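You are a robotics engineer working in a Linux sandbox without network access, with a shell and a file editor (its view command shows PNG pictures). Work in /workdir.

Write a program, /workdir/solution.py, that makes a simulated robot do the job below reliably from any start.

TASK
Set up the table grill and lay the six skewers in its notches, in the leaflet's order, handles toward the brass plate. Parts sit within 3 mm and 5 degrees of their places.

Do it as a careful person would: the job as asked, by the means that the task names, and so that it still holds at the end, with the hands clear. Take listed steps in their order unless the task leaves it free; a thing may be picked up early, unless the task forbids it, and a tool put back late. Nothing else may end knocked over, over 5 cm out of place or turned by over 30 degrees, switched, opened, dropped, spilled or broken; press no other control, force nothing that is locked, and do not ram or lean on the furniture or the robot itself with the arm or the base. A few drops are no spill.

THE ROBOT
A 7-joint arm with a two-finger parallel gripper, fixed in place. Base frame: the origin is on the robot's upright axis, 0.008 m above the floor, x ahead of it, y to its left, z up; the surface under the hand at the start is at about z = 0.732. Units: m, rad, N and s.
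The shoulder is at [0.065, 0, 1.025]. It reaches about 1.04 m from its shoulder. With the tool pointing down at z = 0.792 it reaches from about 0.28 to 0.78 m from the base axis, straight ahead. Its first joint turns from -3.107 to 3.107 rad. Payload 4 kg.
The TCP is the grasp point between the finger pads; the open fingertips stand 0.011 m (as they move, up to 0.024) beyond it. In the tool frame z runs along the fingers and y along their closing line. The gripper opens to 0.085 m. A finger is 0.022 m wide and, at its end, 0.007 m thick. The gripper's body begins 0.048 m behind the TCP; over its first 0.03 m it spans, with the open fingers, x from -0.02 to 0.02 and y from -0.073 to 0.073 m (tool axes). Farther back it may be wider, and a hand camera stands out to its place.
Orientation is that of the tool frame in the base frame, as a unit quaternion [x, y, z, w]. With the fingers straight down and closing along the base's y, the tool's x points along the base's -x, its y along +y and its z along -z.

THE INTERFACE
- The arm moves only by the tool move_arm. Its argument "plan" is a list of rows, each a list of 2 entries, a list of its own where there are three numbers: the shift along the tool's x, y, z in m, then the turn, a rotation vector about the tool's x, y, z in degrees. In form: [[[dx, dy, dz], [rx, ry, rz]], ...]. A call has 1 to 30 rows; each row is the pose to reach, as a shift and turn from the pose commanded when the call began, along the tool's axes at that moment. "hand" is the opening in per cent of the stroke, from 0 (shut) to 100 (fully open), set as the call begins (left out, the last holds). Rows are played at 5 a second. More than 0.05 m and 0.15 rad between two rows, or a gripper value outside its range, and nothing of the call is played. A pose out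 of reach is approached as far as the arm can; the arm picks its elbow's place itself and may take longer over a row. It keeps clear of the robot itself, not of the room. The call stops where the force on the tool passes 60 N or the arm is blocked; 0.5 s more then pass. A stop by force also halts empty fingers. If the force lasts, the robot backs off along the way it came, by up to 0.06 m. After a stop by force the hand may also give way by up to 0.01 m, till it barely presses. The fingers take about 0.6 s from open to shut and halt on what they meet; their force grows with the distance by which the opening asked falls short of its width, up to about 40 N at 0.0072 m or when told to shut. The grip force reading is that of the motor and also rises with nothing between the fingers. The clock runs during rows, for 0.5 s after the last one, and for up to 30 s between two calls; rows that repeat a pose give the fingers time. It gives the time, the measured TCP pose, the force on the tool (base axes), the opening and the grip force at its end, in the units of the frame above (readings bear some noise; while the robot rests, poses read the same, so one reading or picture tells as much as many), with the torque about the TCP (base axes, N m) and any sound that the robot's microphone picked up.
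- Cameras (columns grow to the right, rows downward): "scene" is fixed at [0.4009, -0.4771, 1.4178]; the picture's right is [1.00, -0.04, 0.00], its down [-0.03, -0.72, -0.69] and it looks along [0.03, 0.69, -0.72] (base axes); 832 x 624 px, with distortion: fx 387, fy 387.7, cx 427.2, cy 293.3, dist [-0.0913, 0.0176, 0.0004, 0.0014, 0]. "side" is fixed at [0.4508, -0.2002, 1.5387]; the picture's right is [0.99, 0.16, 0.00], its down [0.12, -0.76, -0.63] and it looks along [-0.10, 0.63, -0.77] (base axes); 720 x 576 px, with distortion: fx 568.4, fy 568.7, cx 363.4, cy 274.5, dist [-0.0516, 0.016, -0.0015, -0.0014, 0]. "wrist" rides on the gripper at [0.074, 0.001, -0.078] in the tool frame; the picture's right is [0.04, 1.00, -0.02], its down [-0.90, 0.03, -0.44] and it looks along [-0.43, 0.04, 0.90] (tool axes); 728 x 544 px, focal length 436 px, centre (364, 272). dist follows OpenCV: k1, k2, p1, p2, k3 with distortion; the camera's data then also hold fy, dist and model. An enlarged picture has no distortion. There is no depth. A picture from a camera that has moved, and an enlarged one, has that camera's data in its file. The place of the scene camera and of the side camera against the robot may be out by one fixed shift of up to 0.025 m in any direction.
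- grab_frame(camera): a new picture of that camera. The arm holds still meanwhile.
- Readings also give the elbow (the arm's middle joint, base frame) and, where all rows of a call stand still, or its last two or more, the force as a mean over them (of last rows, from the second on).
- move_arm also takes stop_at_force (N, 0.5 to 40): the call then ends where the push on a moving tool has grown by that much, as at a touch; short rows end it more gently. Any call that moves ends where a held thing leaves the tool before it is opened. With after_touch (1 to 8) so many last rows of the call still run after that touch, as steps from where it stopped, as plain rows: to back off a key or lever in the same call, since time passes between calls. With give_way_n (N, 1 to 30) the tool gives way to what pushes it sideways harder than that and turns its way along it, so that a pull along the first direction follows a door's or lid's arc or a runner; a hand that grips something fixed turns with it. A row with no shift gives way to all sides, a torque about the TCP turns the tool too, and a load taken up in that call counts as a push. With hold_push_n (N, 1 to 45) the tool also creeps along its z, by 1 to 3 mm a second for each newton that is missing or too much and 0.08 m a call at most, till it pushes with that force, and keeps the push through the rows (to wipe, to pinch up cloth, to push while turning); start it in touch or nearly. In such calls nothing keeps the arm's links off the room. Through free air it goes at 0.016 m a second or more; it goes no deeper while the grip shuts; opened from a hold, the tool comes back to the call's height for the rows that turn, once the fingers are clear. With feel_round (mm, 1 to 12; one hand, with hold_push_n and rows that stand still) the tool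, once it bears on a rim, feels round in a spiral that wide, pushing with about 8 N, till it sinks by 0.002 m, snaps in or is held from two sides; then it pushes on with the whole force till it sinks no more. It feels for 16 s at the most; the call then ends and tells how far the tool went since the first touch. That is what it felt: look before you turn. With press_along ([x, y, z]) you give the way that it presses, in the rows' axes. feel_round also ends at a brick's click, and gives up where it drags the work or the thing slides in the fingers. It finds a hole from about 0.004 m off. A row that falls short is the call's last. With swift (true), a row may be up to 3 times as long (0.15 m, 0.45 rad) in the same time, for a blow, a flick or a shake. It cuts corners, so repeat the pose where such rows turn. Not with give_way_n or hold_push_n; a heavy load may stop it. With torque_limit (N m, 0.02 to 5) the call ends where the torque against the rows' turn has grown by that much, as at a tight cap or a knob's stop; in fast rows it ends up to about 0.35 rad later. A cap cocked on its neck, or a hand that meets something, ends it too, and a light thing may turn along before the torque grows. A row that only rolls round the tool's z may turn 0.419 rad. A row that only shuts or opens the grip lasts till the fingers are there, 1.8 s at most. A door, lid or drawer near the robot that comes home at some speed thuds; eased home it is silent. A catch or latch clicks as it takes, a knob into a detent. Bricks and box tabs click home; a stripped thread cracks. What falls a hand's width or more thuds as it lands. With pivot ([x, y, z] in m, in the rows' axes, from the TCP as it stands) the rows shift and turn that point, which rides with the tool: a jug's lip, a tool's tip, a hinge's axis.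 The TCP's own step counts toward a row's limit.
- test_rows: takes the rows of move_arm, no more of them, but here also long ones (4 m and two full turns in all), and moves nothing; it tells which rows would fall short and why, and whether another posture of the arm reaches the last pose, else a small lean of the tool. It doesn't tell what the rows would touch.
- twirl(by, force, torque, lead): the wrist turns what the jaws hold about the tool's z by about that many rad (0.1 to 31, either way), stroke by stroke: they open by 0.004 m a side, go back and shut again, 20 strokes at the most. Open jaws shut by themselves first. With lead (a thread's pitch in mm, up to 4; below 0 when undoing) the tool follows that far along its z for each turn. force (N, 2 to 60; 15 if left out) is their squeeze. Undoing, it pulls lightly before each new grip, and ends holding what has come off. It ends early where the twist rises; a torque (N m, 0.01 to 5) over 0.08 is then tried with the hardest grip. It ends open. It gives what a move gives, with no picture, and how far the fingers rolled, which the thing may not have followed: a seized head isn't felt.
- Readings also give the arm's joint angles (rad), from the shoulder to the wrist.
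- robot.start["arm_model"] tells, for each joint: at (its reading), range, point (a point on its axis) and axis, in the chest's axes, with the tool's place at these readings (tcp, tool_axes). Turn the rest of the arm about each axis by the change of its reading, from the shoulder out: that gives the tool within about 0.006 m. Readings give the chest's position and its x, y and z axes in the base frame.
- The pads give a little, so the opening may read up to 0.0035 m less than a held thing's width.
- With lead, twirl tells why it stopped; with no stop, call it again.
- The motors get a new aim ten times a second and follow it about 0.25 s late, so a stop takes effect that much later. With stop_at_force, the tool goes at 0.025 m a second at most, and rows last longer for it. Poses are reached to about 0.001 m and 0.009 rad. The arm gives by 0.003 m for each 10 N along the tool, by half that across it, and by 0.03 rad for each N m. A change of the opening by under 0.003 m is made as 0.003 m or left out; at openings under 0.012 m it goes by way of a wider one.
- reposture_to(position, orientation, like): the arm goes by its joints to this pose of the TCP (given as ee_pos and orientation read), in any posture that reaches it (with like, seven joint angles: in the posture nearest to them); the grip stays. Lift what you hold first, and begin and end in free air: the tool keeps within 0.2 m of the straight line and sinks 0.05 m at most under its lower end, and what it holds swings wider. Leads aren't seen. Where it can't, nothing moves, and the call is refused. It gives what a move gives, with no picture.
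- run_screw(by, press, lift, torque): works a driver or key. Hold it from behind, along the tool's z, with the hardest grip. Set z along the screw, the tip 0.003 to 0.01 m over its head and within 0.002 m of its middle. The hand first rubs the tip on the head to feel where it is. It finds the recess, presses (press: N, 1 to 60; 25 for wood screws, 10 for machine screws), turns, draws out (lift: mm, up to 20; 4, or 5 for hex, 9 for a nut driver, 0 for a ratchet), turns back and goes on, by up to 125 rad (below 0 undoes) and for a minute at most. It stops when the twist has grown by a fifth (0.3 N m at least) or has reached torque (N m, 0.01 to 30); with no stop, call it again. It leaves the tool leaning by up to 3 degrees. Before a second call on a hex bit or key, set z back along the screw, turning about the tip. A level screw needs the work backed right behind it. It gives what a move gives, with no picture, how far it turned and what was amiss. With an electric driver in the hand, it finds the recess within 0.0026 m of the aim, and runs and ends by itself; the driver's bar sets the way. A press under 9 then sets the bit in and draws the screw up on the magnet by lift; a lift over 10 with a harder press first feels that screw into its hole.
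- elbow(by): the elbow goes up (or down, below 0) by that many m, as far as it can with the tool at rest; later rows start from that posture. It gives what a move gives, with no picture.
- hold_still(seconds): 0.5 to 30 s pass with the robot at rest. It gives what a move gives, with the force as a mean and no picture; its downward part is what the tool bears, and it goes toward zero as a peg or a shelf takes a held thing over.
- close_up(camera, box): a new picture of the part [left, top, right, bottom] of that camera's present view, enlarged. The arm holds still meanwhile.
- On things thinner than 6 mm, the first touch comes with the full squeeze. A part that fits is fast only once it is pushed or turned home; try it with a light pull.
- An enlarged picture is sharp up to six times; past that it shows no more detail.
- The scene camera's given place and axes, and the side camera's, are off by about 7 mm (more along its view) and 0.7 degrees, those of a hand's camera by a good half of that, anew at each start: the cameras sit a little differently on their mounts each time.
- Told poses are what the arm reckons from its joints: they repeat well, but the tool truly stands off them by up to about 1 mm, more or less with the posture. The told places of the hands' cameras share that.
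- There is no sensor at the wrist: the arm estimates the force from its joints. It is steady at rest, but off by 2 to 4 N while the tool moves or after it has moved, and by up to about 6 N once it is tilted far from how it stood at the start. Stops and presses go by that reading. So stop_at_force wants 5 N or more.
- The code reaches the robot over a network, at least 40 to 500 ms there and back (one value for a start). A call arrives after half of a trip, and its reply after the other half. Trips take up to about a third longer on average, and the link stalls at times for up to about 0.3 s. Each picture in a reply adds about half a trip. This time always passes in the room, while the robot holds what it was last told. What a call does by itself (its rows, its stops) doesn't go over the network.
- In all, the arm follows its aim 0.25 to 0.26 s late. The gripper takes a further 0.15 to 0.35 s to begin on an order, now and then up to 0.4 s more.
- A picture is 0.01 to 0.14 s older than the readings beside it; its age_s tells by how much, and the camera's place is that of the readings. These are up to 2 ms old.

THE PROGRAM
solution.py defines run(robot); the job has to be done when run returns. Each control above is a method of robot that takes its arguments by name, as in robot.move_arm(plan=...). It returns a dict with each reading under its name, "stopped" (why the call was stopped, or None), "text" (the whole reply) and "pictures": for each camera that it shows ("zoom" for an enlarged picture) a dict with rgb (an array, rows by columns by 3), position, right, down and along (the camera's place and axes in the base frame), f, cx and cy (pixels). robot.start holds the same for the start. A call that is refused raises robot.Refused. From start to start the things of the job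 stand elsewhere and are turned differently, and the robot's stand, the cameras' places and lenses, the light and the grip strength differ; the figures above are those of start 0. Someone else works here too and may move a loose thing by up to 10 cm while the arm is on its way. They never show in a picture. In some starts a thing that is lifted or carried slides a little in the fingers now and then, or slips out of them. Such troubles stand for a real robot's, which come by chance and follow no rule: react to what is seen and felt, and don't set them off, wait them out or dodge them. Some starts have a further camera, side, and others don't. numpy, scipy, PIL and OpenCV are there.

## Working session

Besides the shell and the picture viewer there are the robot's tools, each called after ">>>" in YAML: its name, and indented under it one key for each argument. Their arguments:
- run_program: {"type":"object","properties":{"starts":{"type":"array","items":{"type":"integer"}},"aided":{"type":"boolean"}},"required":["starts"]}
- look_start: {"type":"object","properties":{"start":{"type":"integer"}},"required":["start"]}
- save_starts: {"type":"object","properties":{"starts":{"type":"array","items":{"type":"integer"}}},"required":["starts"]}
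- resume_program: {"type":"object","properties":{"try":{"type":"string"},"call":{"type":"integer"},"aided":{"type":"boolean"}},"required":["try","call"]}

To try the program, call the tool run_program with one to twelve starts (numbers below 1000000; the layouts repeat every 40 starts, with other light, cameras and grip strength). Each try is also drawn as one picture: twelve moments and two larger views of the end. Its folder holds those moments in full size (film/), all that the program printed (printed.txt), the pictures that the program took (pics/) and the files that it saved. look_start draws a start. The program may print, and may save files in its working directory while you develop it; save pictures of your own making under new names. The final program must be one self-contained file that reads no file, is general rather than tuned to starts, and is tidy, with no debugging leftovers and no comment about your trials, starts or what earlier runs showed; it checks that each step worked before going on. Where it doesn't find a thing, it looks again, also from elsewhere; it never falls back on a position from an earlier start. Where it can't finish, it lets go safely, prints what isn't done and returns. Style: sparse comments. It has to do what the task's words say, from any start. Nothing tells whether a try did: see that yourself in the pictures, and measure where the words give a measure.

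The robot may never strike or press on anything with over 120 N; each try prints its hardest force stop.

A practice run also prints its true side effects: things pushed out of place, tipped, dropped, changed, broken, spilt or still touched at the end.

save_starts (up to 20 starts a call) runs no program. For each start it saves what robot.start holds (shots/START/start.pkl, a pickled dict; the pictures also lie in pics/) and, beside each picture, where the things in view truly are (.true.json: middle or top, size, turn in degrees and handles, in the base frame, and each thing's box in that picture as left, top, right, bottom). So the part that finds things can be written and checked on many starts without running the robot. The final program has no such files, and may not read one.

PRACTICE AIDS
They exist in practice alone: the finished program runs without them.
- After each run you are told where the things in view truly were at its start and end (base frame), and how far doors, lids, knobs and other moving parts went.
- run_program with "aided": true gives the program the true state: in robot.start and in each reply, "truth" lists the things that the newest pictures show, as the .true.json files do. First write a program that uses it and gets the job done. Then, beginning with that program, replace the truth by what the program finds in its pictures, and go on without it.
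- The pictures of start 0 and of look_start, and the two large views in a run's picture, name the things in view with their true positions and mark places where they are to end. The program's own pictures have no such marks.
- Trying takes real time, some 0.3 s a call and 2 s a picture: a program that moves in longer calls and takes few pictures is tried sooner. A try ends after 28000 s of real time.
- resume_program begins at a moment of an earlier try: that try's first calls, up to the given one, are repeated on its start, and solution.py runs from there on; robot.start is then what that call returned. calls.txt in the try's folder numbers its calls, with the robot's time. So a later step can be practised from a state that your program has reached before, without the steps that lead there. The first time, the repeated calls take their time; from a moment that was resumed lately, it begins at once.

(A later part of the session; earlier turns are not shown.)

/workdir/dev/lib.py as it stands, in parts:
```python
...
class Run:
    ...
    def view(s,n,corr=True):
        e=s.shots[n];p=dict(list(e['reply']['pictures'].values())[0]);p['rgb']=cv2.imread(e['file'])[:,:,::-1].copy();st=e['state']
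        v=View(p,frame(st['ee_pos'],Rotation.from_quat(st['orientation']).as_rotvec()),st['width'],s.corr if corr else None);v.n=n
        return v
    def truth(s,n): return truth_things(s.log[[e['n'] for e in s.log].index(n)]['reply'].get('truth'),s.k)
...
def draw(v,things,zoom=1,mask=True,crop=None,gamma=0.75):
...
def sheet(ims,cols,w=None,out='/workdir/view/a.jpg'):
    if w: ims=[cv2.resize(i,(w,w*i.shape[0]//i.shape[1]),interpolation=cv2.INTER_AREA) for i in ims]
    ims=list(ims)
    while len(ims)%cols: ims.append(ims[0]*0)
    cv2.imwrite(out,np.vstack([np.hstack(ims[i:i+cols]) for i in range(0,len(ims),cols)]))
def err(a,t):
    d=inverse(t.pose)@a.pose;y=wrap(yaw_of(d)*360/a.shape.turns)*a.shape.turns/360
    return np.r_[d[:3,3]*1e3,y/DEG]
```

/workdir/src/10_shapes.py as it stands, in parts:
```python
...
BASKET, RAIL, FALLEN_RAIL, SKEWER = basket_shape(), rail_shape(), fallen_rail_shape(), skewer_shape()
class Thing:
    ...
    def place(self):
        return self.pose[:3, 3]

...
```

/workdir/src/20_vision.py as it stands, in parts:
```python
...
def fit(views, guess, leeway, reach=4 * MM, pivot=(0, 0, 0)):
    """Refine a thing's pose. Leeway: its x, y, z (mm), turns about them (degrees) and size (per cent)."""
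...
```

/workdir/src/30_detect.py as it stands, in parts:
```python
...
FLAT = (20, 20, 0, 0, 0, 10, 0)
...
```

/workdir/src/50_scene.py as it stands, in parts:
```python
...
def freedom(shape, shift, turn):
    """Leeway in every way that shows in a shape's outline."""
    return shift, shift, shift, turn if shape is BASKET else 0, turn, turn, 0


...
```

```bash
cd /workdir; cat dev/sum.py; cat dev/wrap.py; cat dev/lib.py; cat dev/show.py; ls runs | tail -20
```

```text
exec(open('dev/lib.py').read())
import re
def score(T,k):
    g=[t for t in T if t['name']=='table grill']
    if not g: return 'no grill'
    g=g[0];G=inverse(frame([*g['centre'][:2],g['centre'][2]-0.0431*k],UP*g['yaw']*DEG))
    P=[(t['name'],apply(G,t['centre'])*1e3,t['yaw']-g['yaw']) for t in T if 'centre' in t]
    b=sorted([p[1] for p in P if 'basket' in p[0] and abs(p[1][1])<10 and abs(p[1][0])<80],key=lambda p:p[0])
    want=[('basket',(-BAY_X,0,51),180),('basket',(BAY_X,0,51),180),('rail',(0,PIN_Y,87.7),180),('rail',(0,-PIN_Y,87.7),180)]+[(n,(x,-25.5,92.3),360) for n,x in zip(['mince','chicken','pepper']*2,NOTCHES)]
    m=[]
    for n,w,turn in want:
        w=np.array(w)*k;c=[p for p in P if n in p[0]]
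        if not c: m.append(None);continue
        p=min(c,key=lambda p:np.linalg.norm(p[1]-w));m.append((n,w,p[1],(p[2]+turn/2)%turn-turn/2))
    good=[x for x in m if x and np.linalg.norm(x[2]-x[1])<6]
    rigid=[x for x in good if x[0] in('basket','rail')]
    a=np.clip(sum(x[1][0]*x[2][1]-x[1][1]*x[2][0] for x in rigid)/max(1,sum(x[1][:2]@x[1][:2] for x in rigid)),-.5*DEG,.5*DEG)
    out=[];ok=True
    for x in m:
        if not x: out.append('unseen');ok=False;continue
        e=apply(frame(turn=-UP*a),x[2])-x[1];bad=np.linalg.norm(e)>3 or abs(x[3])>5;ok&=not bad
        out.append(('%.1f'%np.linalg.norm(e) if x[0] in('basket','rail') or abs(e[0])>1.5 or abs(e[2])>1.5 else '%+.1f'%e[1])+'!'*int(bad))
    return ('OK  ' if ok else 'FAIL')+' '+' '.join(out)
if __name__=='__main__':
  for d in sorted(sum([glob.glob('runs/%s*'%a) for a in sys.argv[1:]],[])):
    r=Run(d);T=[e['reply']['truth'] for e in r.log if e['reply'].get('truth')];D=open(d+'/dbg.txt').read()
    S=[]
    for T1 in T[::-1][:12]: S+=[t for t in T1 if 'centre' in t and not any(u['name']==t['name'] and np.linalg.norm(np.subtract(u['centre'],t['centre']))<0.02 for u in S)]
    for T1 in T[::-1]:
        if sum('basket' in u['name'] for u in S)<2: S+=[t for t in T1 if 'basket' in t['name'] and not any(np.linalg.norm(np.subtract(u['centre'],t['centre']))<0.02 for u in S)]
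    print(d[5:],score(S,r.k) if T else '','| %d calls %.0fs'%(r.log[-1]['n'],[e['reply']['clock'] for e in r.log if 'clock' in e['reply']][-1]))
    def low(p): v=[float(x) for x in re.findall(p+r'.*? s(\d\.\d\d)',D)];return '%.2f'%min(v) if v else '-'
    print('   low: still',low('still there'),'hand',low('in hand'),'chk',low('check grill'),'grill',low(r'\] grill grill'),'| grip',' '.join('%s%.0f'%(a[0],float(b)) for a,b in re.findall(r'== skewer . \((\w+)\)(?:(?!==).)*?width \S+ (\S+)',D,re.S)))
    for l in D.split('\n'):
        if re.search('TROUBLE|SLID|NOT IN|REFUSED|SOUND|FALLEN|STOP(?!.*left the tool)',l): print('    ',' '.join(l.split()).replace('stopped in row','row').replace('the force on the tool changed by as much as was','force').replace("'",'')[:110])


# ---- dev wrapper
import pickle as _pickle, time as _time, sys as _sys
_run = run
def truth_things(T,k=None):
    out=[]
    for t in T or []:
        n=t['name']
        sh=GRILL if n=='table grill' else BASKET if 'basket' in n else RAIL if 'rail' in n else SKEWER if 'skewer' in n else None
        if sh is None: continue
        if sh is SKEWER: P=frame(t['centre'],UP*(t['yaw']+90)*DEG)@frame((0.0255*k,0,0))
        else: P=frame([*t['centre'][:2],t['foot_top_z'][0]],UP*(t['yaw']+90*(sh is BASKET))*DEG)
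        out.append(Thing(sh,P,k,kind=n.split()[0] if sh is SKEWER else None));out[-1].tilt=t['tilt'];out[-1].raw=t
    return out
def chk(a):
    s = '%s s%.2f v%.2f' % (a.kind, a.support, a.seen)
    T = [t for t in truth_things(_L.truth, _L.k or 1) if t.shape.name == a.shape.name] 
    T += [t for t in _L.old if t.shape.name == a.shape.name and all(np.linalg.norm(u.place - a.place) > 0.03 for u in T)]
    if not T: return s + ' @%s' % np.r_[a.place * 1e3, yaw_of(a.pose) / DEG].round(1)
    t = min(T, key=lambda t: np.linalg.norm(t.place - a.place))
    d = inverse(t.pose) @ a.pose; y = wrap(yaw_of(d) * 360 / a.shape.turns) * a.shape.turns / 360
    return s + ' err%s%s%s' % (np.r_[d[:3, 3] * 1e3, y / DEG].round(1), ' tilt%d' % t.tilt if t.tilt else '', '' if t.kind == a.kind else ' WRONG KIND')
class _Log:
    def __init__(s, robot):
        s._r = robot; s.start = robot.start; s.Refused = robot.Refused; s.log = []; s.n = 0; s.truth = s.k = None; s.old = []; s.lines = []
        s._add('start', {}, robot.start)
    def _add(s, name, kw, r):
        f = _sys._getframe(2); st = []
        while f and f.f_code.co_name != 'run': st.append(f.f_code.co_name); f = f.f_back
        e = {k: v for k, v in r.items() if k != 'pictures'}
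        e['pictures'] = {k: {a: b for a, b in v.items() if a != 'rgb'} for k, v in r.get('pictures', {}).items()}
        s.log.append(dict(name=name, kw=kw, reply=e, stack=[x for x in st[::-1] if x[0] != '<'], n=s.n, t=_time.time()))
        if r.get('truth'):
            s.truth = r['truth']
            for t in s.truth:
                if t['name'] == 'table grill' and not s.k: s.k = t['size'][0] / 0.3
            if s.n < 35 and s.k and e['pictures']: s.old += truth_things(s.truth, s.k)
        if r.get('stopped'): s.lines.append('[%d] STOP %s %s' % (s.n, r['stopped'][:70], s.log[-1]['stack'][-4:]))
        for l in r.get('text', '').split('\n'):
            if 'sound' in l or 'heard' in l: s.lines.append('[%d] SOUND %s' % (s.n, l[:200]))
    def __getattr__(s, name):
        def call(**kw):
            s.n += 1
            try: r = getattr(s._r, name)(**kw)
            except s.Refused as e: s.n -= 1; dbg('REFUSED', name, e); raise
            s._add(name, kw, r); return r
        return call
def dbg(*a, sep=' '): _L.lines.append(('[%d] ' % _L.n + sep.join(map(str, a))).replace('np.float64', ''))
def run(robot):
    global _L
    _L = _Log(robot); t = _time.time(); c = _time.process_time()
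    np.set_printoptions(suppress=True, linewidth=200)
    _cal = calibrate
    def _save(views):
        r = _cal(views); np.save('corr.npy', r[0]); return r
    globals()['calibrate'] = _save
    try: _run(_L)
    finally:
        _pickle.dump(_L.log, open('log.pkl', 'wb'))
        open('dbg.txt', 'w').write('\n'.join(_L.lines) + '\n')
        print('real %.0f s, cpu %.0f s, %d calls' % (_time.time() - t, _time.process_time() - c, _L.n))
import sys,pickle,time,json,glob,os
for f in sorted(glob.glob('/workdir/src/*.py')): exec(compile(open(f).read(),f,'exec'))
np.set_printoptions(suppress=True,linewidth=200)
def dbg(*a): print(*a)
def truth_things(T,k=None):
    out=[]
    for t in T or []:
        n=t['name']
        sh=GRILL if n=='table grill' else BASKET if 'basket' in n else RAIL if 'rail' in n else SKEWER if 'skewer' in n else None
        if sh is None: continue
        if sh is SKEWER: P=frame(t['centre'],UP*(t['yaw']+90)*DEG)@frame((0.0255*k,0,0))
        else: P=frame([*t['centre'][:2],t['foot_top_z'][0]],UP*(t['yaw']+90*(sh is BASKET))*DEG)
        out.append(Thing(sh,P,k,kind=n.split()[0] if sh is SKEWER else None));out[-1].tilt=t['tilt'];out[-1].raw=t
    return out
class Run:
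    def __init__(s,d):
        if not os.path.isdir(str(d)): d=glob.glob('/workdir/runs/%03d_*'%int(d))[0]
        s.d=d;s.log=pickle.load(open(d+'/log.pkl','rb'))
        files=sorted(f for f in glob.glob(d+'/pics/*.png') if not os.path.basename(f).startswith('000'))
        s.shots={};st=None;s.k=s.z=None
        for e in s.log:
            if 'ee_pos' in e['reply']: st=e['reply']
            for t in e['reply'].get('truth') or []:
                if t['name']=='table grill' and s.k is None: s.k=t['size'][0]/0.3;s.z=t['foot_top_z'][0]
            if e['name'] in('grab_frame','close_up'):
                s.shots[e['n']]=dict(e,state=st,file=files[len(s.shots)] if len(s.shots)<len(files) else None)
        s.corr=None
        if os.path.exists(d+'/corr.npy'): s.corr=np.load(d+'/corr.npy')
    def view(s,n,corr=True):
        e=s.shots[n];p=dict(list(e['reply']['pictures'].values())[0]);p['rgb']=cv2.imread(e['file'])[:,:,::-1].copy();st=e['state']
        v=View(p,frame(st['ee_pos'],Rotation.from_quat(st['orientation']).as_rotvec()),st['width'],s.corr if corr else None);v.n=n
        return v
    def truth(s,n): return truth_things(s.log[[e['n'] for e in s.log].index(n)]['reply'].get('truth'),s.k)
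    def where(s,name): return [n for n,e in s.shots.items() if name in e['stack']]
def draw(v,things,zoom=1,mask=True,crop=None,gamma=0.75):
    im=(255*(v.rgb[:,:,::-1]/255)**gamma).astype(np.uint8)
    if mask: cv2.drawContours(im,cv2.findContours(v.clear.astype(np.uint8),cv2.RETR_LIST,cv2.CHAIN_APPROX_SIMPLE)[0],-1,(255,128,0),1)
    im=cv2.resize(im,None,fx=zoom,fy=zoom,interpolation=cv2.INTER_CUBIC)
    for j,t in enumerate(things):
        P=apply(t.pose,t.shape.points*t.scale);T=t.shape.tangents@t.pose[:3,:3].T
        P=P+unit(np.cross(T,P-v.pose[:3,3]))*(t.shape.radius*t.scale)[:,None]
        for u in (v.project(P)+0.5)*zoom-0.5:
            if np.abs(u).max()<1e4: cv2.circle(im,tuple(np.round(u*16).astype(int)),16,[(0,255,0),(0,0,255),(255,0,255),(0,255,255)][j%4],-1,cv2.LINE_AA,4)
    if crop is not None:
        u=(v.project(crop[0])*zoom).astype(int);w,h=crop[1:]
        x=np.clip(u[0]-w//2,0,im.shape[1]-w);y=np.clip(u[1]-h//2,0,im.shape[0]-h);im=im[y:y+h,x:x+w].copy()
    cv2.putText(im,str(getattr(v,'n','')),(5,22),0,0.7,(0,255,255),2)
    return im
def sheet(ims,cols,w=None,out='/workdir/view/a.jpg'):
    if w: ims=[cv2.resize(i,(w,w*i.shape[0]//i.shape[1]),interpolation=cv2.INTER_AREA) for i in ims]
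    ims=list(ims)
    while len(ims)%cols: ims.append(ims[0]*0)
    cv2.imwrite(out,np.vstack([np.hstack(ims[i:i+cols]) for i in range(0,len(ims),cols)]))
def err(a,t):
    d=inverse(t.pose)@a.pose;y=wrap(yaw_of(d)*360/a.shape.turns)*a.shape.turns/360
    return np.r_[d[:3,3]*1e3,y/DEG]
exec(open('dev/lib.py').read())
ims=[]
for a in sys.argv[1:]:
    if not a.isdigit(): r=Run('runs/'+a);continue
    n=min([n for n in r.shots if n>=int(a)]);ims.append(draw(r.view(n),[],mask=False))
cols=2 if len(ims)<5 else 3 if len(ims)<10 else 4
sheet(ims,cols,{2:728,3:560,4:450}[cols])
015_start49
015_start72
016_start22
016_start72
017_start22
017_start4
017_start54
017_start72
018_start22
018_start54
018_start58
018_start72
019_start42
019_start43
019_start45
019_start49
019_start51
019_start54
019_start58
019_start72
```

```bash
cd /workdir && cut -c1-220 runs/019_start72/dbg.txt | tail -90
```

```text
      basket s0.94 v1.00 err[-0.3  0.2 -0.9 -0.4]
      chicken s0.79 v1.00 err[ 1.4 -1.  -1.   0.2]
      pepper s0.79 v1.00 err[ 0.8  0.6 -1.   0.2]
      mince s0.77 v1.00 err[ 0.2 -0.8 -1.   0.1]
      chicken s0.74 v1.00 err[-0.5 -0.2 -1.   0.2]
      pepper s0.66 v1.00 err[ 0.4 -0.2 -1.  -0.3]
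      mince s0.64 v1.00 err[ 0.4  0.2 -1.   0.1]
      rail s0.77 v0.73 err[-0.7  0.2 -0.9  0.5]
[23] leaflet [(0.19), (0.66), (0.54), (0.24)] 0.9099049770427434 0.40594033739464486 ['mNNNNN', 'mcpmcp', 'Ncpmcp', 'NNNNNN']
[28] examine basket s0.93 v1.00 err[-0.1  0.2  0.4 -0.3]
[28] == basket 1  basket s0.93 v1.00 err[-0.1  0.2  0.4 -0.3]
[28] grasp cost 0.1 yaw 0 [0. 0.] [ 0.  0. 55.] 36
[31] still there basket s0.93 v0.84 err[ 0.2  0.1  0.4 -0.3]
[33] still there basket s0.75 v0.75 err[-0.   0.1  0.4 -0.4]
[34] width 0.014 19.9 [ 0.2 -0.2  0.4]
[37] in hand [-0.   0.4 -0.2] [ 0.   0.2 -0.1] basket s0.89 v0.67 err[0.4 0.6 1.3 0.3] 19.9
[37] check grill grill s0.82 v0.33 err[-0.3 -0.5 -0.9  0.3]
[40] in hand [ 0.2 -0.3  0.7] [-0.  -0.3  0. ] basket s0.84 v0.67 err[0.2 0.8 1.5 0.3] 19.6
[44] down [[0.2, 0.0, 1.7], [0.3, 0.0, 1.7]] slant 0
[44] gap 1.7
[51] grill grill s0.90 v1.00 err[-0.1 -0.5 -0.9  0.3]
[51] review basket 1 [-0.7 -0.2  0.6] [-0.2  0.3  0. ] basket s0.89 v1.00 err[ 0.   0.9 -0.1  0.4]
[55] examine basket s0.94 v1.00 err[-0.3  0.2  0.2 -0.4]
[55] == basket 2  basket s0.94 v1.00 err[-0.3  0.2  0.2 -0.4]
[55] grasp cost 0.2 yaw 180 [0. 0.] [ 0.  0. 55.] 36
[58] still there basket s0.93 v0.84 err[-0.5  0.4  0.2 -0.4]
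[60] still there basket s0.91 v0.75 err[-0.2  0.4  0.2 -0.3]
[61] width 0.014 19.3 [ 0.5  0.2 -0.2]
[64] in hand [ 0.   0.6 -3.1] [ 0.  -0.7 -0.1] basket s0.92 v0.70 err[-0.4  1.   0.9  0.2] 19.9
[64] check grill grill s0.86 v0.40 err[ 0.  -0.5 -0.9  0.4]
[67] in hand [-0.2 -0.3  0.8] [-0.   0.3  0.2] basket s0.92 v0.70 err[0.6 0.4 1.2 0.5] 19.5
[71] down [[0.4, 0.2, 1.1], [0.6, 0.2, 1.4]] slant 0
[71] gap 1.4
[78] grill grill s0.89 v1.00 err[-0.1 -0.3 -0.9  0.3]
[78] review basket 1 [-0.8 -0.3  0.8] [-0.4  0.4 -0.1] basket s0.88 v1.00 err[0.1 0.7 0.1 0.3]
[78] review basket 2 [-0.3 -0.8  0.3] [-0.5  0.2  0.1] basket s0.91 v1.00 err[-0.  -0.3 -0.3  0.4]
[82] examine rail s0.77 v1.00 err[-0.6  0.2 -0.9 -0. ]
[82] == rail 1  rail s0.77 v1.00 err[-0.6  0.2 -0.9 -0. ]
[82] grasp cost 6.3 yaw 2 [ 12. -16.] [-5.  6. 32.] 22
[85] still there rail s0.83 v0.45 err[ 0.  -0.  -0.9 -0.2]
[87] still there rail s0.85 v0.32 err[-0.1 -0.  -0.9 -0.2]
[88] width 0.014 19.9 [-0.3 -0.7  1. ]
[91] in hand [0.  0.4 2.6] [-0.  -0.6 -0.1] rail s0.88 v0.27 err[ 0.2 -0.1  1.   0.4] 19.4
[91] check grill grill s0.88 v0.44 err[-0.3 -0.6 -0.9  0.3]
[94] in hand [ 0.6 -0.3  0.4] [ 0.  -0.6 -0.1] rail s0.90 v0.27 err[-1.1 -0.2  2.1  0.3] tilt1 19.7
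[97] down [[-0.3, 0.5, 0.7], [-0.3, 1.1, 2.6]] slant 11
[98] in hand [-0.1  0.3  0. ] [-0.  -1.  -0.1] rail s0.87 v0.28 err[-1.5 -0.5  1.1  0.1] 19.7
[98] gap 5.0
[105] grill grill s0.79 v1.00 err[-0.2 -0.3 -0.9  0.3]
[105] review rail 1 [0.  0.4 0.2] [-0.   0.1  0. ] rail s0.82 v1.00 err[-0.6  0.5 -0.4  0.4]
[109] seek
[109] seek
[113] seek
[113] seek
[117] seek
[117] seek
[121] seek
[121] seek
[125] seek
[125] seek
[129] seek
[129] seek
[133] seek
[133] seek
[137] seek
[137] seek
[137] TROUBLE no such part was found that the hand can take
[141] grill grill s0.78 v1.00 err[-0.2 -0.2 -0.9  0.3]
[141] review rail 1 [0.1 0.4 0.6] [-0.   0.1 -0. ] rail s0.81 v1.00 err[-0.5  0.6 -0.   0.3]
[141] review rail 2 [ 0.4  2.9 -4.3] [-0.  -0.9  0.1] rail s0.35 v1.00 err[-39.1  51.7  70.1  -0.5]
[145] seek
[145] seek
[149] seek
[149] seek
[153] seek
[153] seek
[157] seek
[157] seek
[161] seek
[161] seek
[165] seek
[165] seek
[169] seek
[169] seek
[173] seek
[173] seek
[173] TROUBLE no such part was found that the hand can take
[177] grill grill s0.78 v1.00 err[-0.3 -0.4 -0.9  0.3]
[177] review rail 1 [0.1 0.3 0.7] [0.  0.  0.1] rail s0.81 v1.00 err[-0.7  0.4  0.1  0.4]
[177] review rail 2 [ 0.3  3.  -4.2] [ 0.  -1.   0.1] rail s0.34 v1.00 err[-39.4  51.6  70.2  -0.5]
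```

```bash
cd /workdir && python3 dev/show.py 019_start72 80 82 103 107 109 111 113 115 117
```

```text
(no output)
```

View /workdir/view/a.jpg

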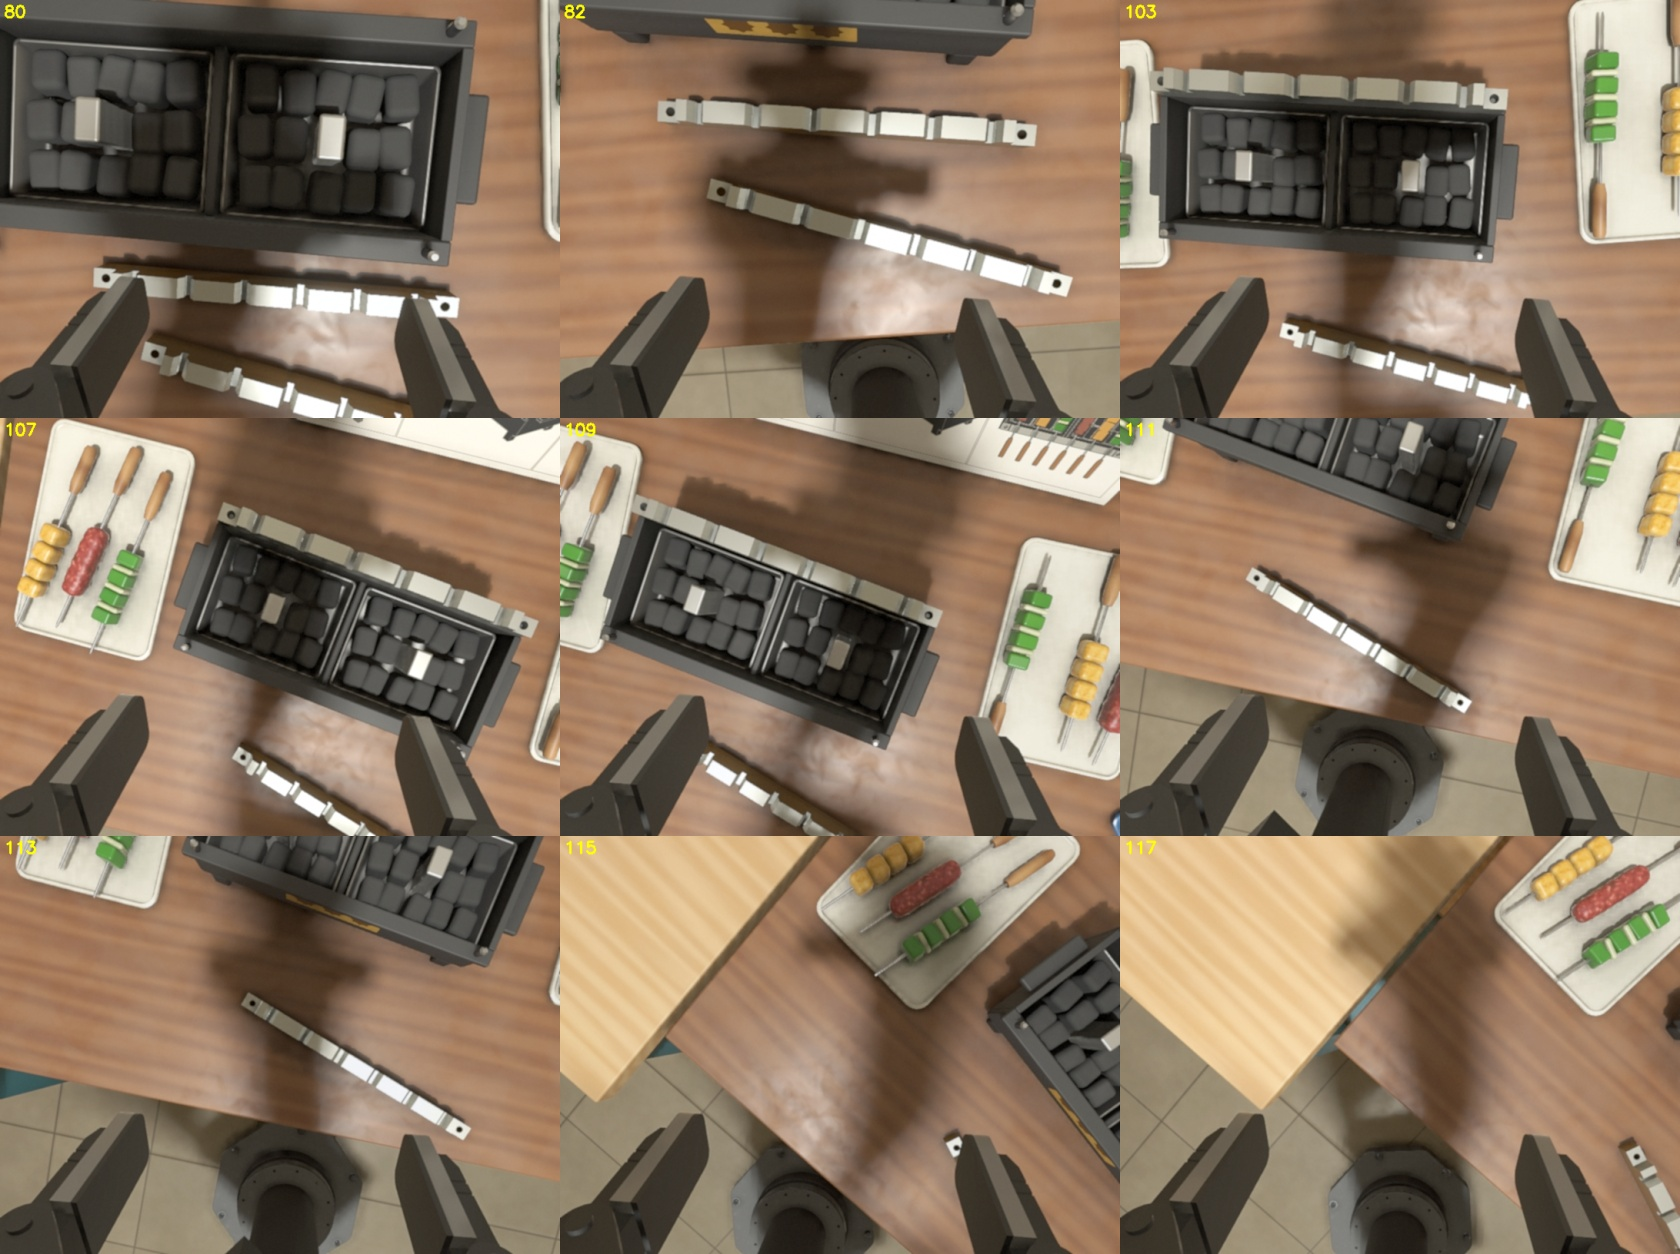

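```bash
cd /workdir && sed -i "s/P=\[(t\['name'\],apply(G,t\['centre'\])\*1e3,t\['yaw'\]-g\['yaw'\]) for t in T if 'centre' in t\]/P=[(t['name'],apply(G,t['centre'])*1e3,t['yaw']-g['yaw']) for t in T if 'centre' in t and 'yaw' in t]/" dev/sum.py && cat > /tmp/a.py <<'E'
exec(open('dev/lib.py').read())
r=Run('runs/019_start72')
ims=[]
for ns in ((80,82),(111,113)):
    vs=[r.view(n) for n in ns]
    for t in r.truth(ns[1]):
        if t.shape is RAIL and t.place[2]<r.z+0.02:
            f=fit(vs,t,freedom(RAIL,5,3));g=fit(vs,t,FLAT)
            print(ns,'free',round(f.support,2),round(f.seen,2),err(f,t).round(1),'flat',round(g.support,2),err(g,t).round(1),[round(fit([v],t,FLAT).support,2) for v in vs])
            for v in vs: ims.append(draw(v,[g],zoom=3,crop=(g.place,1000,400)))
sheet(ims,2)
E
python3 /tmp/a.py
```

```text
(80, 82) free 0.77 1.0 [-0.4  0.4  1.  -0. ] flat 0.72 [-0.6  0.6  0.  -0. ] [np.float64(0.68), np.float64(0.75)]
(80, 82) free 0.72 1.0 [-0.6  1.   0.4 -0. ] flat 0.7 [-0.6  1.   0.  -0. ] [np.float64(0.72), np.float64(0.74)]
(111, 113) free 0.66 1.0 [-0.3  1.4  0.3 -0.1] flat 0.65 [-0.4  1.4 -0.  -0.1] [np.float64(0.68), np.float64(0.63)]
```

View /workdir/view/a.jpg

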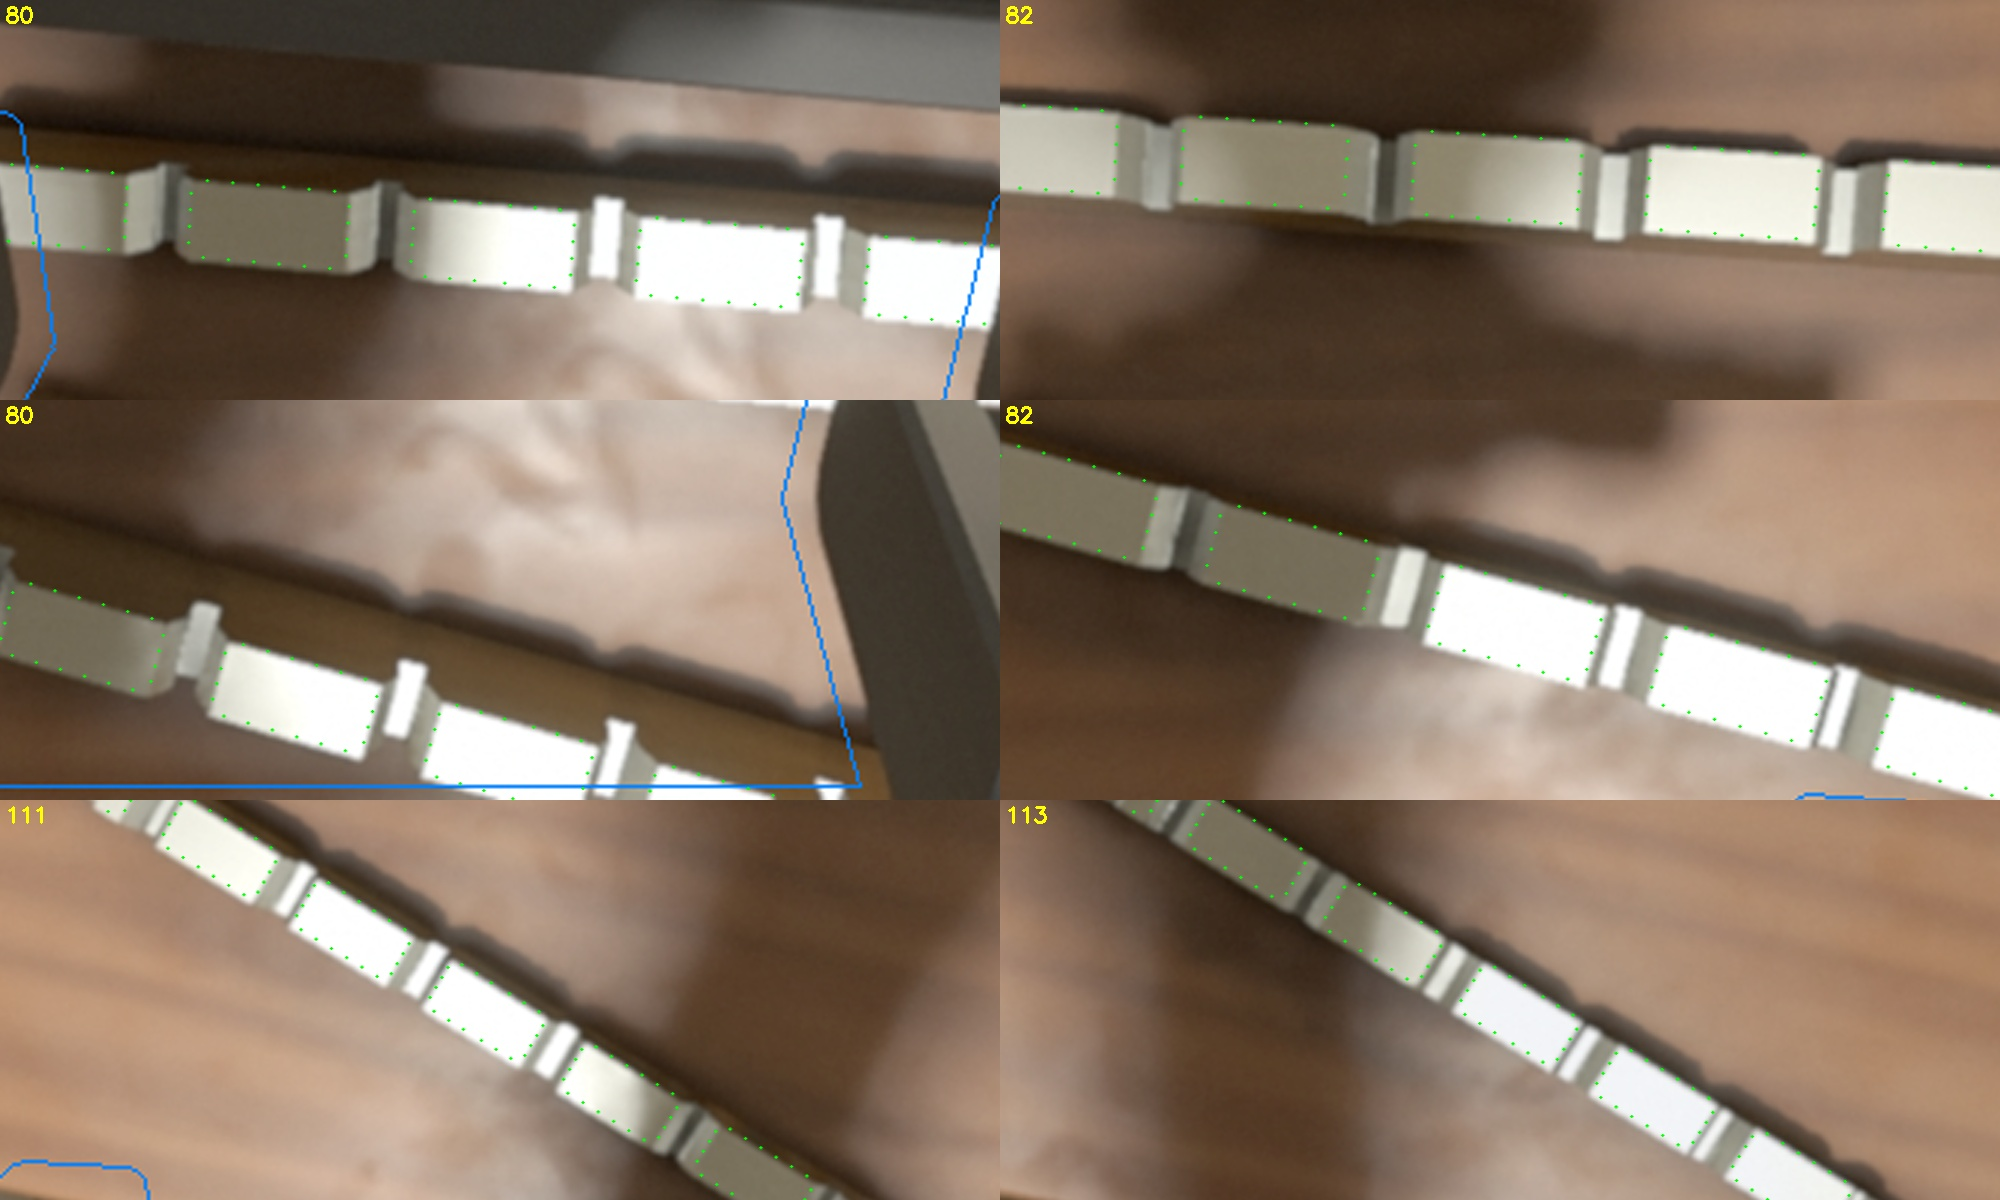

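```bash
cd /workdir && awk -F'[][]' '{ if ($2+0>=160 && $2+0<=290 || substr($0,1,1)==" " && p) {print; p=1} else p=0}' runs/019_start51/dbg.txt | grep -v 'review skewer 1' | cut -c1-170 | head -70
```

```text
[162] examine chicken s0.79 v1.00 err[ 0.3  0.2  0.2 -0.1]
[162] == skewer 2 (chicken)  chicken s0.79 v1.00 err[ 0.3  0.2  0.2 -0.1]
[162] grasp cost 4.4 yaw 0 [ 0. -7.] [-11.   2.  18.] 28
[166] still there chicken s0.74 v1.00 err[-1.  -0.   0.2 -0.3]
[168] still there chicken s0.70 v0.64 err[-0.7 -0.   0.2 -0.1]
[169] pinch 1.3 0.0205 3.9
[169] width 0.0205 3.9 [-0.3 -0.1 -0.4]
[170] STOP stopped in row 4: the held thing left the tool; the commanded pose is  ['carry', 'bring', 'move', 'play']
[179] TROUBLE it slipped out of the fingers
[184] grill grill s0.91 v1.00 err[-0.2  0.6  0.1 -0.3]
[184] review skewer 2 (chicken) [-0.5 -0.2  0. ] [0.  0.  0.4] chicken s0.46 v1.00 err[  0.9 -38.6  -0.    0.1] tilt10 WRONG KIND
[188] examine chicken s0.38 v1.00 err[ -1.4 -40.3 -73.8  -1.5] tilt10 WRONG KIND
[188] seek
      chicken s0.75 v1.00 err[ 5.9 21.3  0.2 -3.1] WRONG KIND
      chicken s0.79 v1.00 err[ 5.9 23.2  0.2 -2. ] WRONG KIND
[188] == skewer 2 (chicken)  chicken s0.79 v1.00 err[ 5.9 23.2  0.2 -2. ] WRONG KIND
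[188] grasp cost 14.1 yaw 0 [0. 0.] [11.  0. 17.] 24
[191] still there chicken s0.75 v0.85 err[ 5.4 22.1  0.2 -2.7] WRONG KIND
[192] STOP stopped in row 9: the force on the tool changed by as much as was aske ['take', 'approach', 'move', 'play']
[194] TROUBLE the fingers met something
[199] grill grill s0.91 v1.00 err[-0.3  0.6  0.1 -0.3]
[199] review skewer 2 (chicken) [-1.7  0.1 -0. ] [ 0.  -0.   0.1] chicken s0.48 v1.00 err[ -0.3 -38.2  -0.   -0.2] tilt10 WRONG KIND
[203] examine chicken s0.78 v1.00 err[ 6.1 22.   0.2 -2.7] WRONG KIND
[203] == skewer 2 (chicken)  chicken s0.78 v1.00 err[ 6.1 22.   0.2 -2.7] WRONG KIND
[203] grasp cost 39.2 yaw 0 [0. 7.] [11. -2. 18.] 28
[203] grasp cost 4.7 yaw 180 [-18.   0.] [-81.   0.  21.] 18
[206] still there chicken s0.88 v0.68 err[ 6.5 21.7  0.2 -2.9] WRONG KIND
[208] still there chicken s0.88 v0.61 err[ 7.1 21.7  0.2 -2.9] WRONG KIND
[217] grill grill s0.92 v1.00 err[-0.2  0.5  0.1 -0.3]
[217] review skewer 2 (chicken) [-1.7  0.3 -0. ] [-0.  -0.   0.1] chicken s0.46 v1.00 err[ -0.4 -38.2  -0.   -0.3] tilt10 WRONG KIND
[221] examine chicken s0.40 v1.00 err[ -8.3 -21.5  -3.9 -77.8] tilt90
[221] seek
      chicken s0.77 v1.00 err[  6.5  27.2   0.2 -12.9] WRONG KIND
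      chicken s0.77 v1.00 err[  6.5  27.2   0.2 -13. ] WRONG KIND
[221] == skewer 2 (chicken)  chicken s0.77 v1.00 err[  6.5  27.2   0.2 -13. ] WRONG KIND
[221] grasp cost 15.4 yaw 0 [-6.  0.] [-21.   0.  18.] 24
[225] still there chicken s0.82 v1.00 err[  5.5  27.2   0.2 -13. ] WRONG KIND
[226] STOP stopped in row 11: the force on the tool changed by as much as was ask ['take', 'approach', 'move', 'play']
[228] TROUBLE the fingers met something
[233] grill grill s0.93 v1.00 err[-0.3  0.6  0.1 -0.3]
[233] review skewer 2 (chicken) [-0.3 -0.2 -0. ] [-0.  -0.   0.3] chicken s0.48 v1.00 err[  1.  -38.5  -0.   -0.1] tilt10 WRONG KIND
[237] examine chicken s0.80 v1.00 err[  6.3  29.2   0.2 -12.9] WRONG KIND
[237] == skewer 2 (chicken)  chicken s0.80 v1.00 err[  6.3  29.2   0.2 -12.9] WRONG KIND
[237] grasp cost 9.8 yaw 0 [-6.  0.] [-21.   0.  22.] 24
[241] still there chicken s0.86 v1.00 err[  5.   29.5   0.2 -13. ] WRONG KIND
[243] still there chicken s0.79 v0.72 err[ -0.1 -15.1   0.2  -8. ]
[244] pinch 1.3 0.0195 3.1
[244] width 0.0195 3.1 [-1.8 -0.6 -0.7]
[247] in hand [-0.3  0.2  0.1] [ 0.  -1.1  0. ] chicken s0.83 v0.68 err[-10.3  19.8   0.7  53.7] tilt90 3.3
[247] check grill grill s0.91 v0.67 err[-0.3  0.6  0.1 -0.3]
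[250] in hand [-0.4 -0.2  0.3] [ 0.  -0.7  0.1] chicken s0.84 v0.68 err[-22.   24.2   1.5  85.7] tilt90 3.1
[253] down [[-0.2, 0.0, 0.5], [-0.2, 0.0, 0.5]] slant 8
[253] gap 0.5
[260] grill grill s0.93 v1.00 err[-0.3  0.6  0.1 -0.3]
[260] review skewer 2 (chicken) [-0.2 -0.1 -0. ] [ 0.  -0.  -0.2] chicken s0.74 v1.00 err[  1.2 -38.4  -0.   -0.6] tilt10 WRONG KIND
[264] examine pepper s0.75 v1.00 err[0.6 0.3 0.2 0.5]
[264] == skewer 3 (pepper)  pepper s0.75 v1.00 err[0.6 0.3 0.2 0.5]
[264] grasp cost 5.9 yaw 1 [  6. -14.] [-14.   5.  20.] 24
[267] still there pepper s0.71 v0.92 err[0.  0.  0.2 0.4]
[269] still there pepper s0.60 v0.48 err[ 0.2 -0.1  0.2 -0.5]
[270] pinch 1.3 0.0217 5.2
[270] width 0.0217 5.2 [ 0.9  0.7 -0.1]
[273] in hand [-0.2  0.3  0.2] [-0.   0.   0.4] pepper s0.70 v0.40 err[1.1 0.1 0.7 0.2] tilt14 5.3
[273] check grill grill s0.88 v0.88 err[-0.   0.6  0.1 -0.3]
[276] in hand [-0.2 -0.3  0.3] [ 0. -0.  0.] pepper s0.69 v0.40 err[ 0.4  0.4  0.7 -0.2] tilt13 4.9
[279] down [[-0.2, 0.1, 0.7], [-0.3, 0.1, 0.8]] slant 6
[279] gap 0.8
[286] grill grill s0.92 v1.00 err[-0.1  0.5  0.1 -0.3]
[286] review skewer 2 (chicken) [-0.2 -0.1 -0. ] [ 0.  -0.  -0.2] chicken s0.77 v1.00 err[ 0.5 37.7 -0.  -0.6] tilt10 WRONG KIND
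[286] review skewer 3 (pepper) [-0.4  0.4  0. ] [-0.  0.  0.] pepper s0.74 v1.00 err[ 0.1  0.1 -0.  -0.3] tilt10
```

```bash
cd /workdir && awk -F'[][]' '{ if ($2+0>=140 && $2+0<=220 || substr($0,1,1)==" " && p) {print; p=1} else p=0}' runs/019_start54/dbg.txt | cut -c1-170 | head -60; grep 'skewer 6' runs/019_start54/dbg.txt; tail -22 runs/019_start54/dbg.txt | cut -c1-170
```

```text
[141] still there mince s0.71 v0.86 err[ 1.4 -0.3 -1.4  0.2]
[143] still there mince s0.71 v0.80 err[ 1.2 -0.3 -1.4  0.2]
[144] pinch 0.9 0.0207 3.5
[144] width 0.0207 3.5 [-0.4  0.6  0.1]
[146] STOP stopped in row 5: the held thing left the tool; the commanded pose is  ['carry', 'bring', 'go', 'play']
[154] TROUBLE it slipped out of the fingers
[159] grill grill s0.82 v1.00 err[ 1.  -0.6 -1.3  0.1]
[159] review skewer 1 (mince) [-1.1  0.3 -0. ] [0.  0.  0.5] mince s0.42 v1.00 err[-153.   130.    76.7  167.6] WRONG KIND
[163] examine mince s0.37 v1.00 err[10.6 10.5 -1.4 -0.9]
[163] seek
      mince s0.73 v1.00 err[ 0.5  1.  -1.4  0.1]
      mince s0.73 v1.00 err[ 0.5  1.  -1.4  0.1]
[163] == skewer 1 (mince)  mince s0.73 v1.00 err[ 0.5  1.  -1.4  0.1]
[163] grasp cost 19.4 yaw 181 [  6. -14.] [-27.   6.  24.] 26
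[166] still there mince s0.72 v0.92 err[ 1.1 -0.1 -1.4 -0.1]
[168] still there mince s0.77 v0.83 err[ 1.5 -0.1 -1.4 -0.1]
[169] pinch 0.9 0.0204 2.8
[169] width 0.0204 2.8 [ 0.3 -0.3  0.5]
[170] STOP stopped in row 4: the held thing left the tool; the commanded pose is  ['carry', 'bring', 'move', 'play']
[173] SLID? 0.4 0.8
[173] in hand [ 3.1  0.3 -8.1] [ 0.  15.8  0.3] mince s0.80 v0.69 err[  4.    0.3 -13.    0.4] tilt16 1.3
[173] check grill grill s0.83 v0.55 err[ 1.2 -0.1 -1.3  0.1]
[176] in hand [-0.3  0.2  0. ] [ 0.  -0.5 -0.1] mince s0.80 v0.68 err[ 5.6 -0.1 -4.4 -0. ] tilt2 1.8
[181] down [[0.1, 0.4, -0.3], [0.2, 0.4, -0.2]] slant 21
[181] gap -0.2
[189] grill grill s0.81 v1.00 err[ 0.9 -0.5 -1.3  0. ]
[189] review skewer 1 (mince) [-0.9 -0.4 -0. ] [ 0.  -0.   0.2] mince s0.60 v1.00 err[ 4.8 -0.3 -1.3  0.2] tilt1
[193] examine chicken s0.73 v1.00 err[-1.   0.6 -1.4 -0.3]
[193] == skewer 2 (chicken)  chicken s0.73 v1.00 err[-1.   0.6 -1.4 -0.3]
[193] grasp cost 3.3 yaw 0 [6. 0.] [-14.   0.  18.] 26
[196] still there chicken s0.75 v1.00 err[-1.3  0.3 -1.4 -0.3]
[198] still there chicken s0.70 v0.66 err[-1.1  0.4 -1.4 -0.3]
[199] pinch 1.3 0.0207 1.3
[199] width 0.0207 1.3 [ 0.3  0.2 -0. ]
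[202] in hand [-0.2 -0.1 -0.1] [ 0.  -0.7 -0.1] chicken s0.82 v0.60 err[-1.  -0.5 -1.3 -0.1] 1.1
[202] check grill grill s0.71 v0.80 err[ 0.9 -0.9 -1.3 -0. ]
[205] in hand [ 0.   0.2 -0.3] [ 0.  -0.1 -0. ] chicken s0.83 v0.60 err[-1.1 -0.5 -1.2 -0.1] tilt1 1.1
[207] down [[-0.4, 0.1, 0.0], [-0.3, 0.1, 0.2]] slant 5
[207] gap 0.2
[214] grill grill s0.79 v1.00 err[ 1.  -0.8 -1.3  0. ]
[214] review skewer 1 (mince) [-1.1 -0.3 -0. ] [ 0.  -0.   0.3] mince s0.60 v1.00 err[ 4.4 -0.2 -1.3  0.3] tilt1
[214] review skewer 2 (chicken) [0.4 0.5 0. ] [-0.   0.   0.2] chicken s0.70 v1.00 err[-0.3 -0.2 -1.3  0.2] tilt9
[218] examine pepper s0.36 v1.00 err[ 0.2 -3.6 -1.4  4.4]
[218] seek
      pepper s0.74 v1.00 err[-0.  -0.2 -1.4 -0.1]
      pepper s0.71 v1.00 err[ 0.2 -1.4 -1.4 -1.2]
      pepper s0.72 v1.00 err[-0.   0.7 -1.4  0.4]
      pepper s0.72 v1.00 err[ 0.2 -0.2 -1.4 -0.5]
      pepper s0.71 v1.00 err[ 0.2 -1.2 -1.4 -1.1]
[218] == skewer 3 (pepper)  pepper s0.74 v1.00 err[-0.  -0.2 -1.4 -0.1]
[218] grasp cost 3.3 yaw 0 [0. 0.] [-12.   0.  17.] 26
[296] == skewer 6 (pepper)  pepper s0.74 v1.00 err[ 1.   0.2 -1.4 -0.3]
[320] review skewer 6 (pepper) [-1.3 -0.4  0. ] [-0.   0.   0.3] pepper s0.52 v1.00 err[-0.  -0.9 -1.3  0.3] tilt9
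[292] review skewer 3 (pepper) [-1.  -0.2  0. ] [-0.   0.   0.2] pepper s0.69 v1.00 err[-0.8  0.5 -1.3  0.2] tilt9
[292] review skewer 4 (mince) [ 0.  -0.4  0. ] [0.  0.  0.1] mince s0.78 v1.00 err[-0.1 -0.1 -1.3  0.1] tilt9
[292] review skewer 5 (chicken) [-1.2 -0.6 -0. ] [ 0.  -0.  -0.3] chicken s0.66 v1.00 err[-0.7 -1.3 -1.3 -0.3] tilt9
[296] examine pepper s0.74 v1.00 err[ 1.   0.2 -1.4 -0.3]
[296] == skewer 6 (pepper)  pepper s0.74 v1.00 err[ 1.   0.2 -1.4 -0.3]
[296] grasp cost 4.1 yaw 0 [-12.   0.] [-8.  0. 18.] 26
[300] still there pepper s0.72 v1.00 err[ 1.1 -0.6 -1.4 -0.6]
[302] still there pepper s0.70 v0.92 err[ 1.5 -0.6 -1.4 -0.6]
[303] pinch 1.3 0.0207 1.5
[303] width 0.0207 1.5 [-1.  -0.4 -0.5]
[307] in hand [-0.   0.   0.1] [ 0.  -0.1  0. ] pepper s0.71 v0.82 err[ 0.6  0.2 -1.6  0.1] 1.9
[307] check grill grill s0.82 v0.48 err[ 0.6 -1.3 -1.3 -0.1]
[310] in hand [-0.   0.3 -0. ] [-0.  -0.1 -0. ] pepper s0.77 v0.82 err[ 1.2 -0.6 -0.9  0.1] 1.7
[313] down [[-0.6, -0.0, 0.1], [-0.9, -0.0, 0.4]] slant 12
[313] gap 0.4
[320] grill grill s0.79 v1.00 err[ 0.7 -0.6 -1.3 -0. ]
[320] review skewer 1 (mince) [-0.   0.1  0. ] [0.  0.  0.7] mince s0.62 v1.00 err[ 5.7  0.4 -1.3  0.7] tilt2
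[320] review skewer 2 (chicken) [0.1 0.4 0. ] [0.  0.  0.3] chicken s0.67 v1.00 err[-0.3 -0.  -1.3  0.3] tilt9
[320] review skewer 3 (pepper) [-0.9 -1.   0. ] [-0.   0.  -0.3] pepper s0.70 v1.00 err[-0.8 -0.2 -1.3 -0.3] tilt9
[320] review skewer 4 (mince) [ 0.2 -0.4  0. ] [-0.  0.  0.] mince s0.77 v1.00 err[-0.  -0.  -1.3  0. ] tilt9
[320] review skewer 5 (chicken) [-0.8 -0.8  0. ] [-0.   0.  -0.5] chicken s0.69 v1.00 err[-0.5 -1.3 -1.3 -0.5] tilt9
[320] review skewer 6 (pepper) [-1.3 -0.4  0. ] [-0.   0.   0.3] pepper s0.52 v1.00 err[-0.  -0.9 -1.3  0.3] tilt9
```

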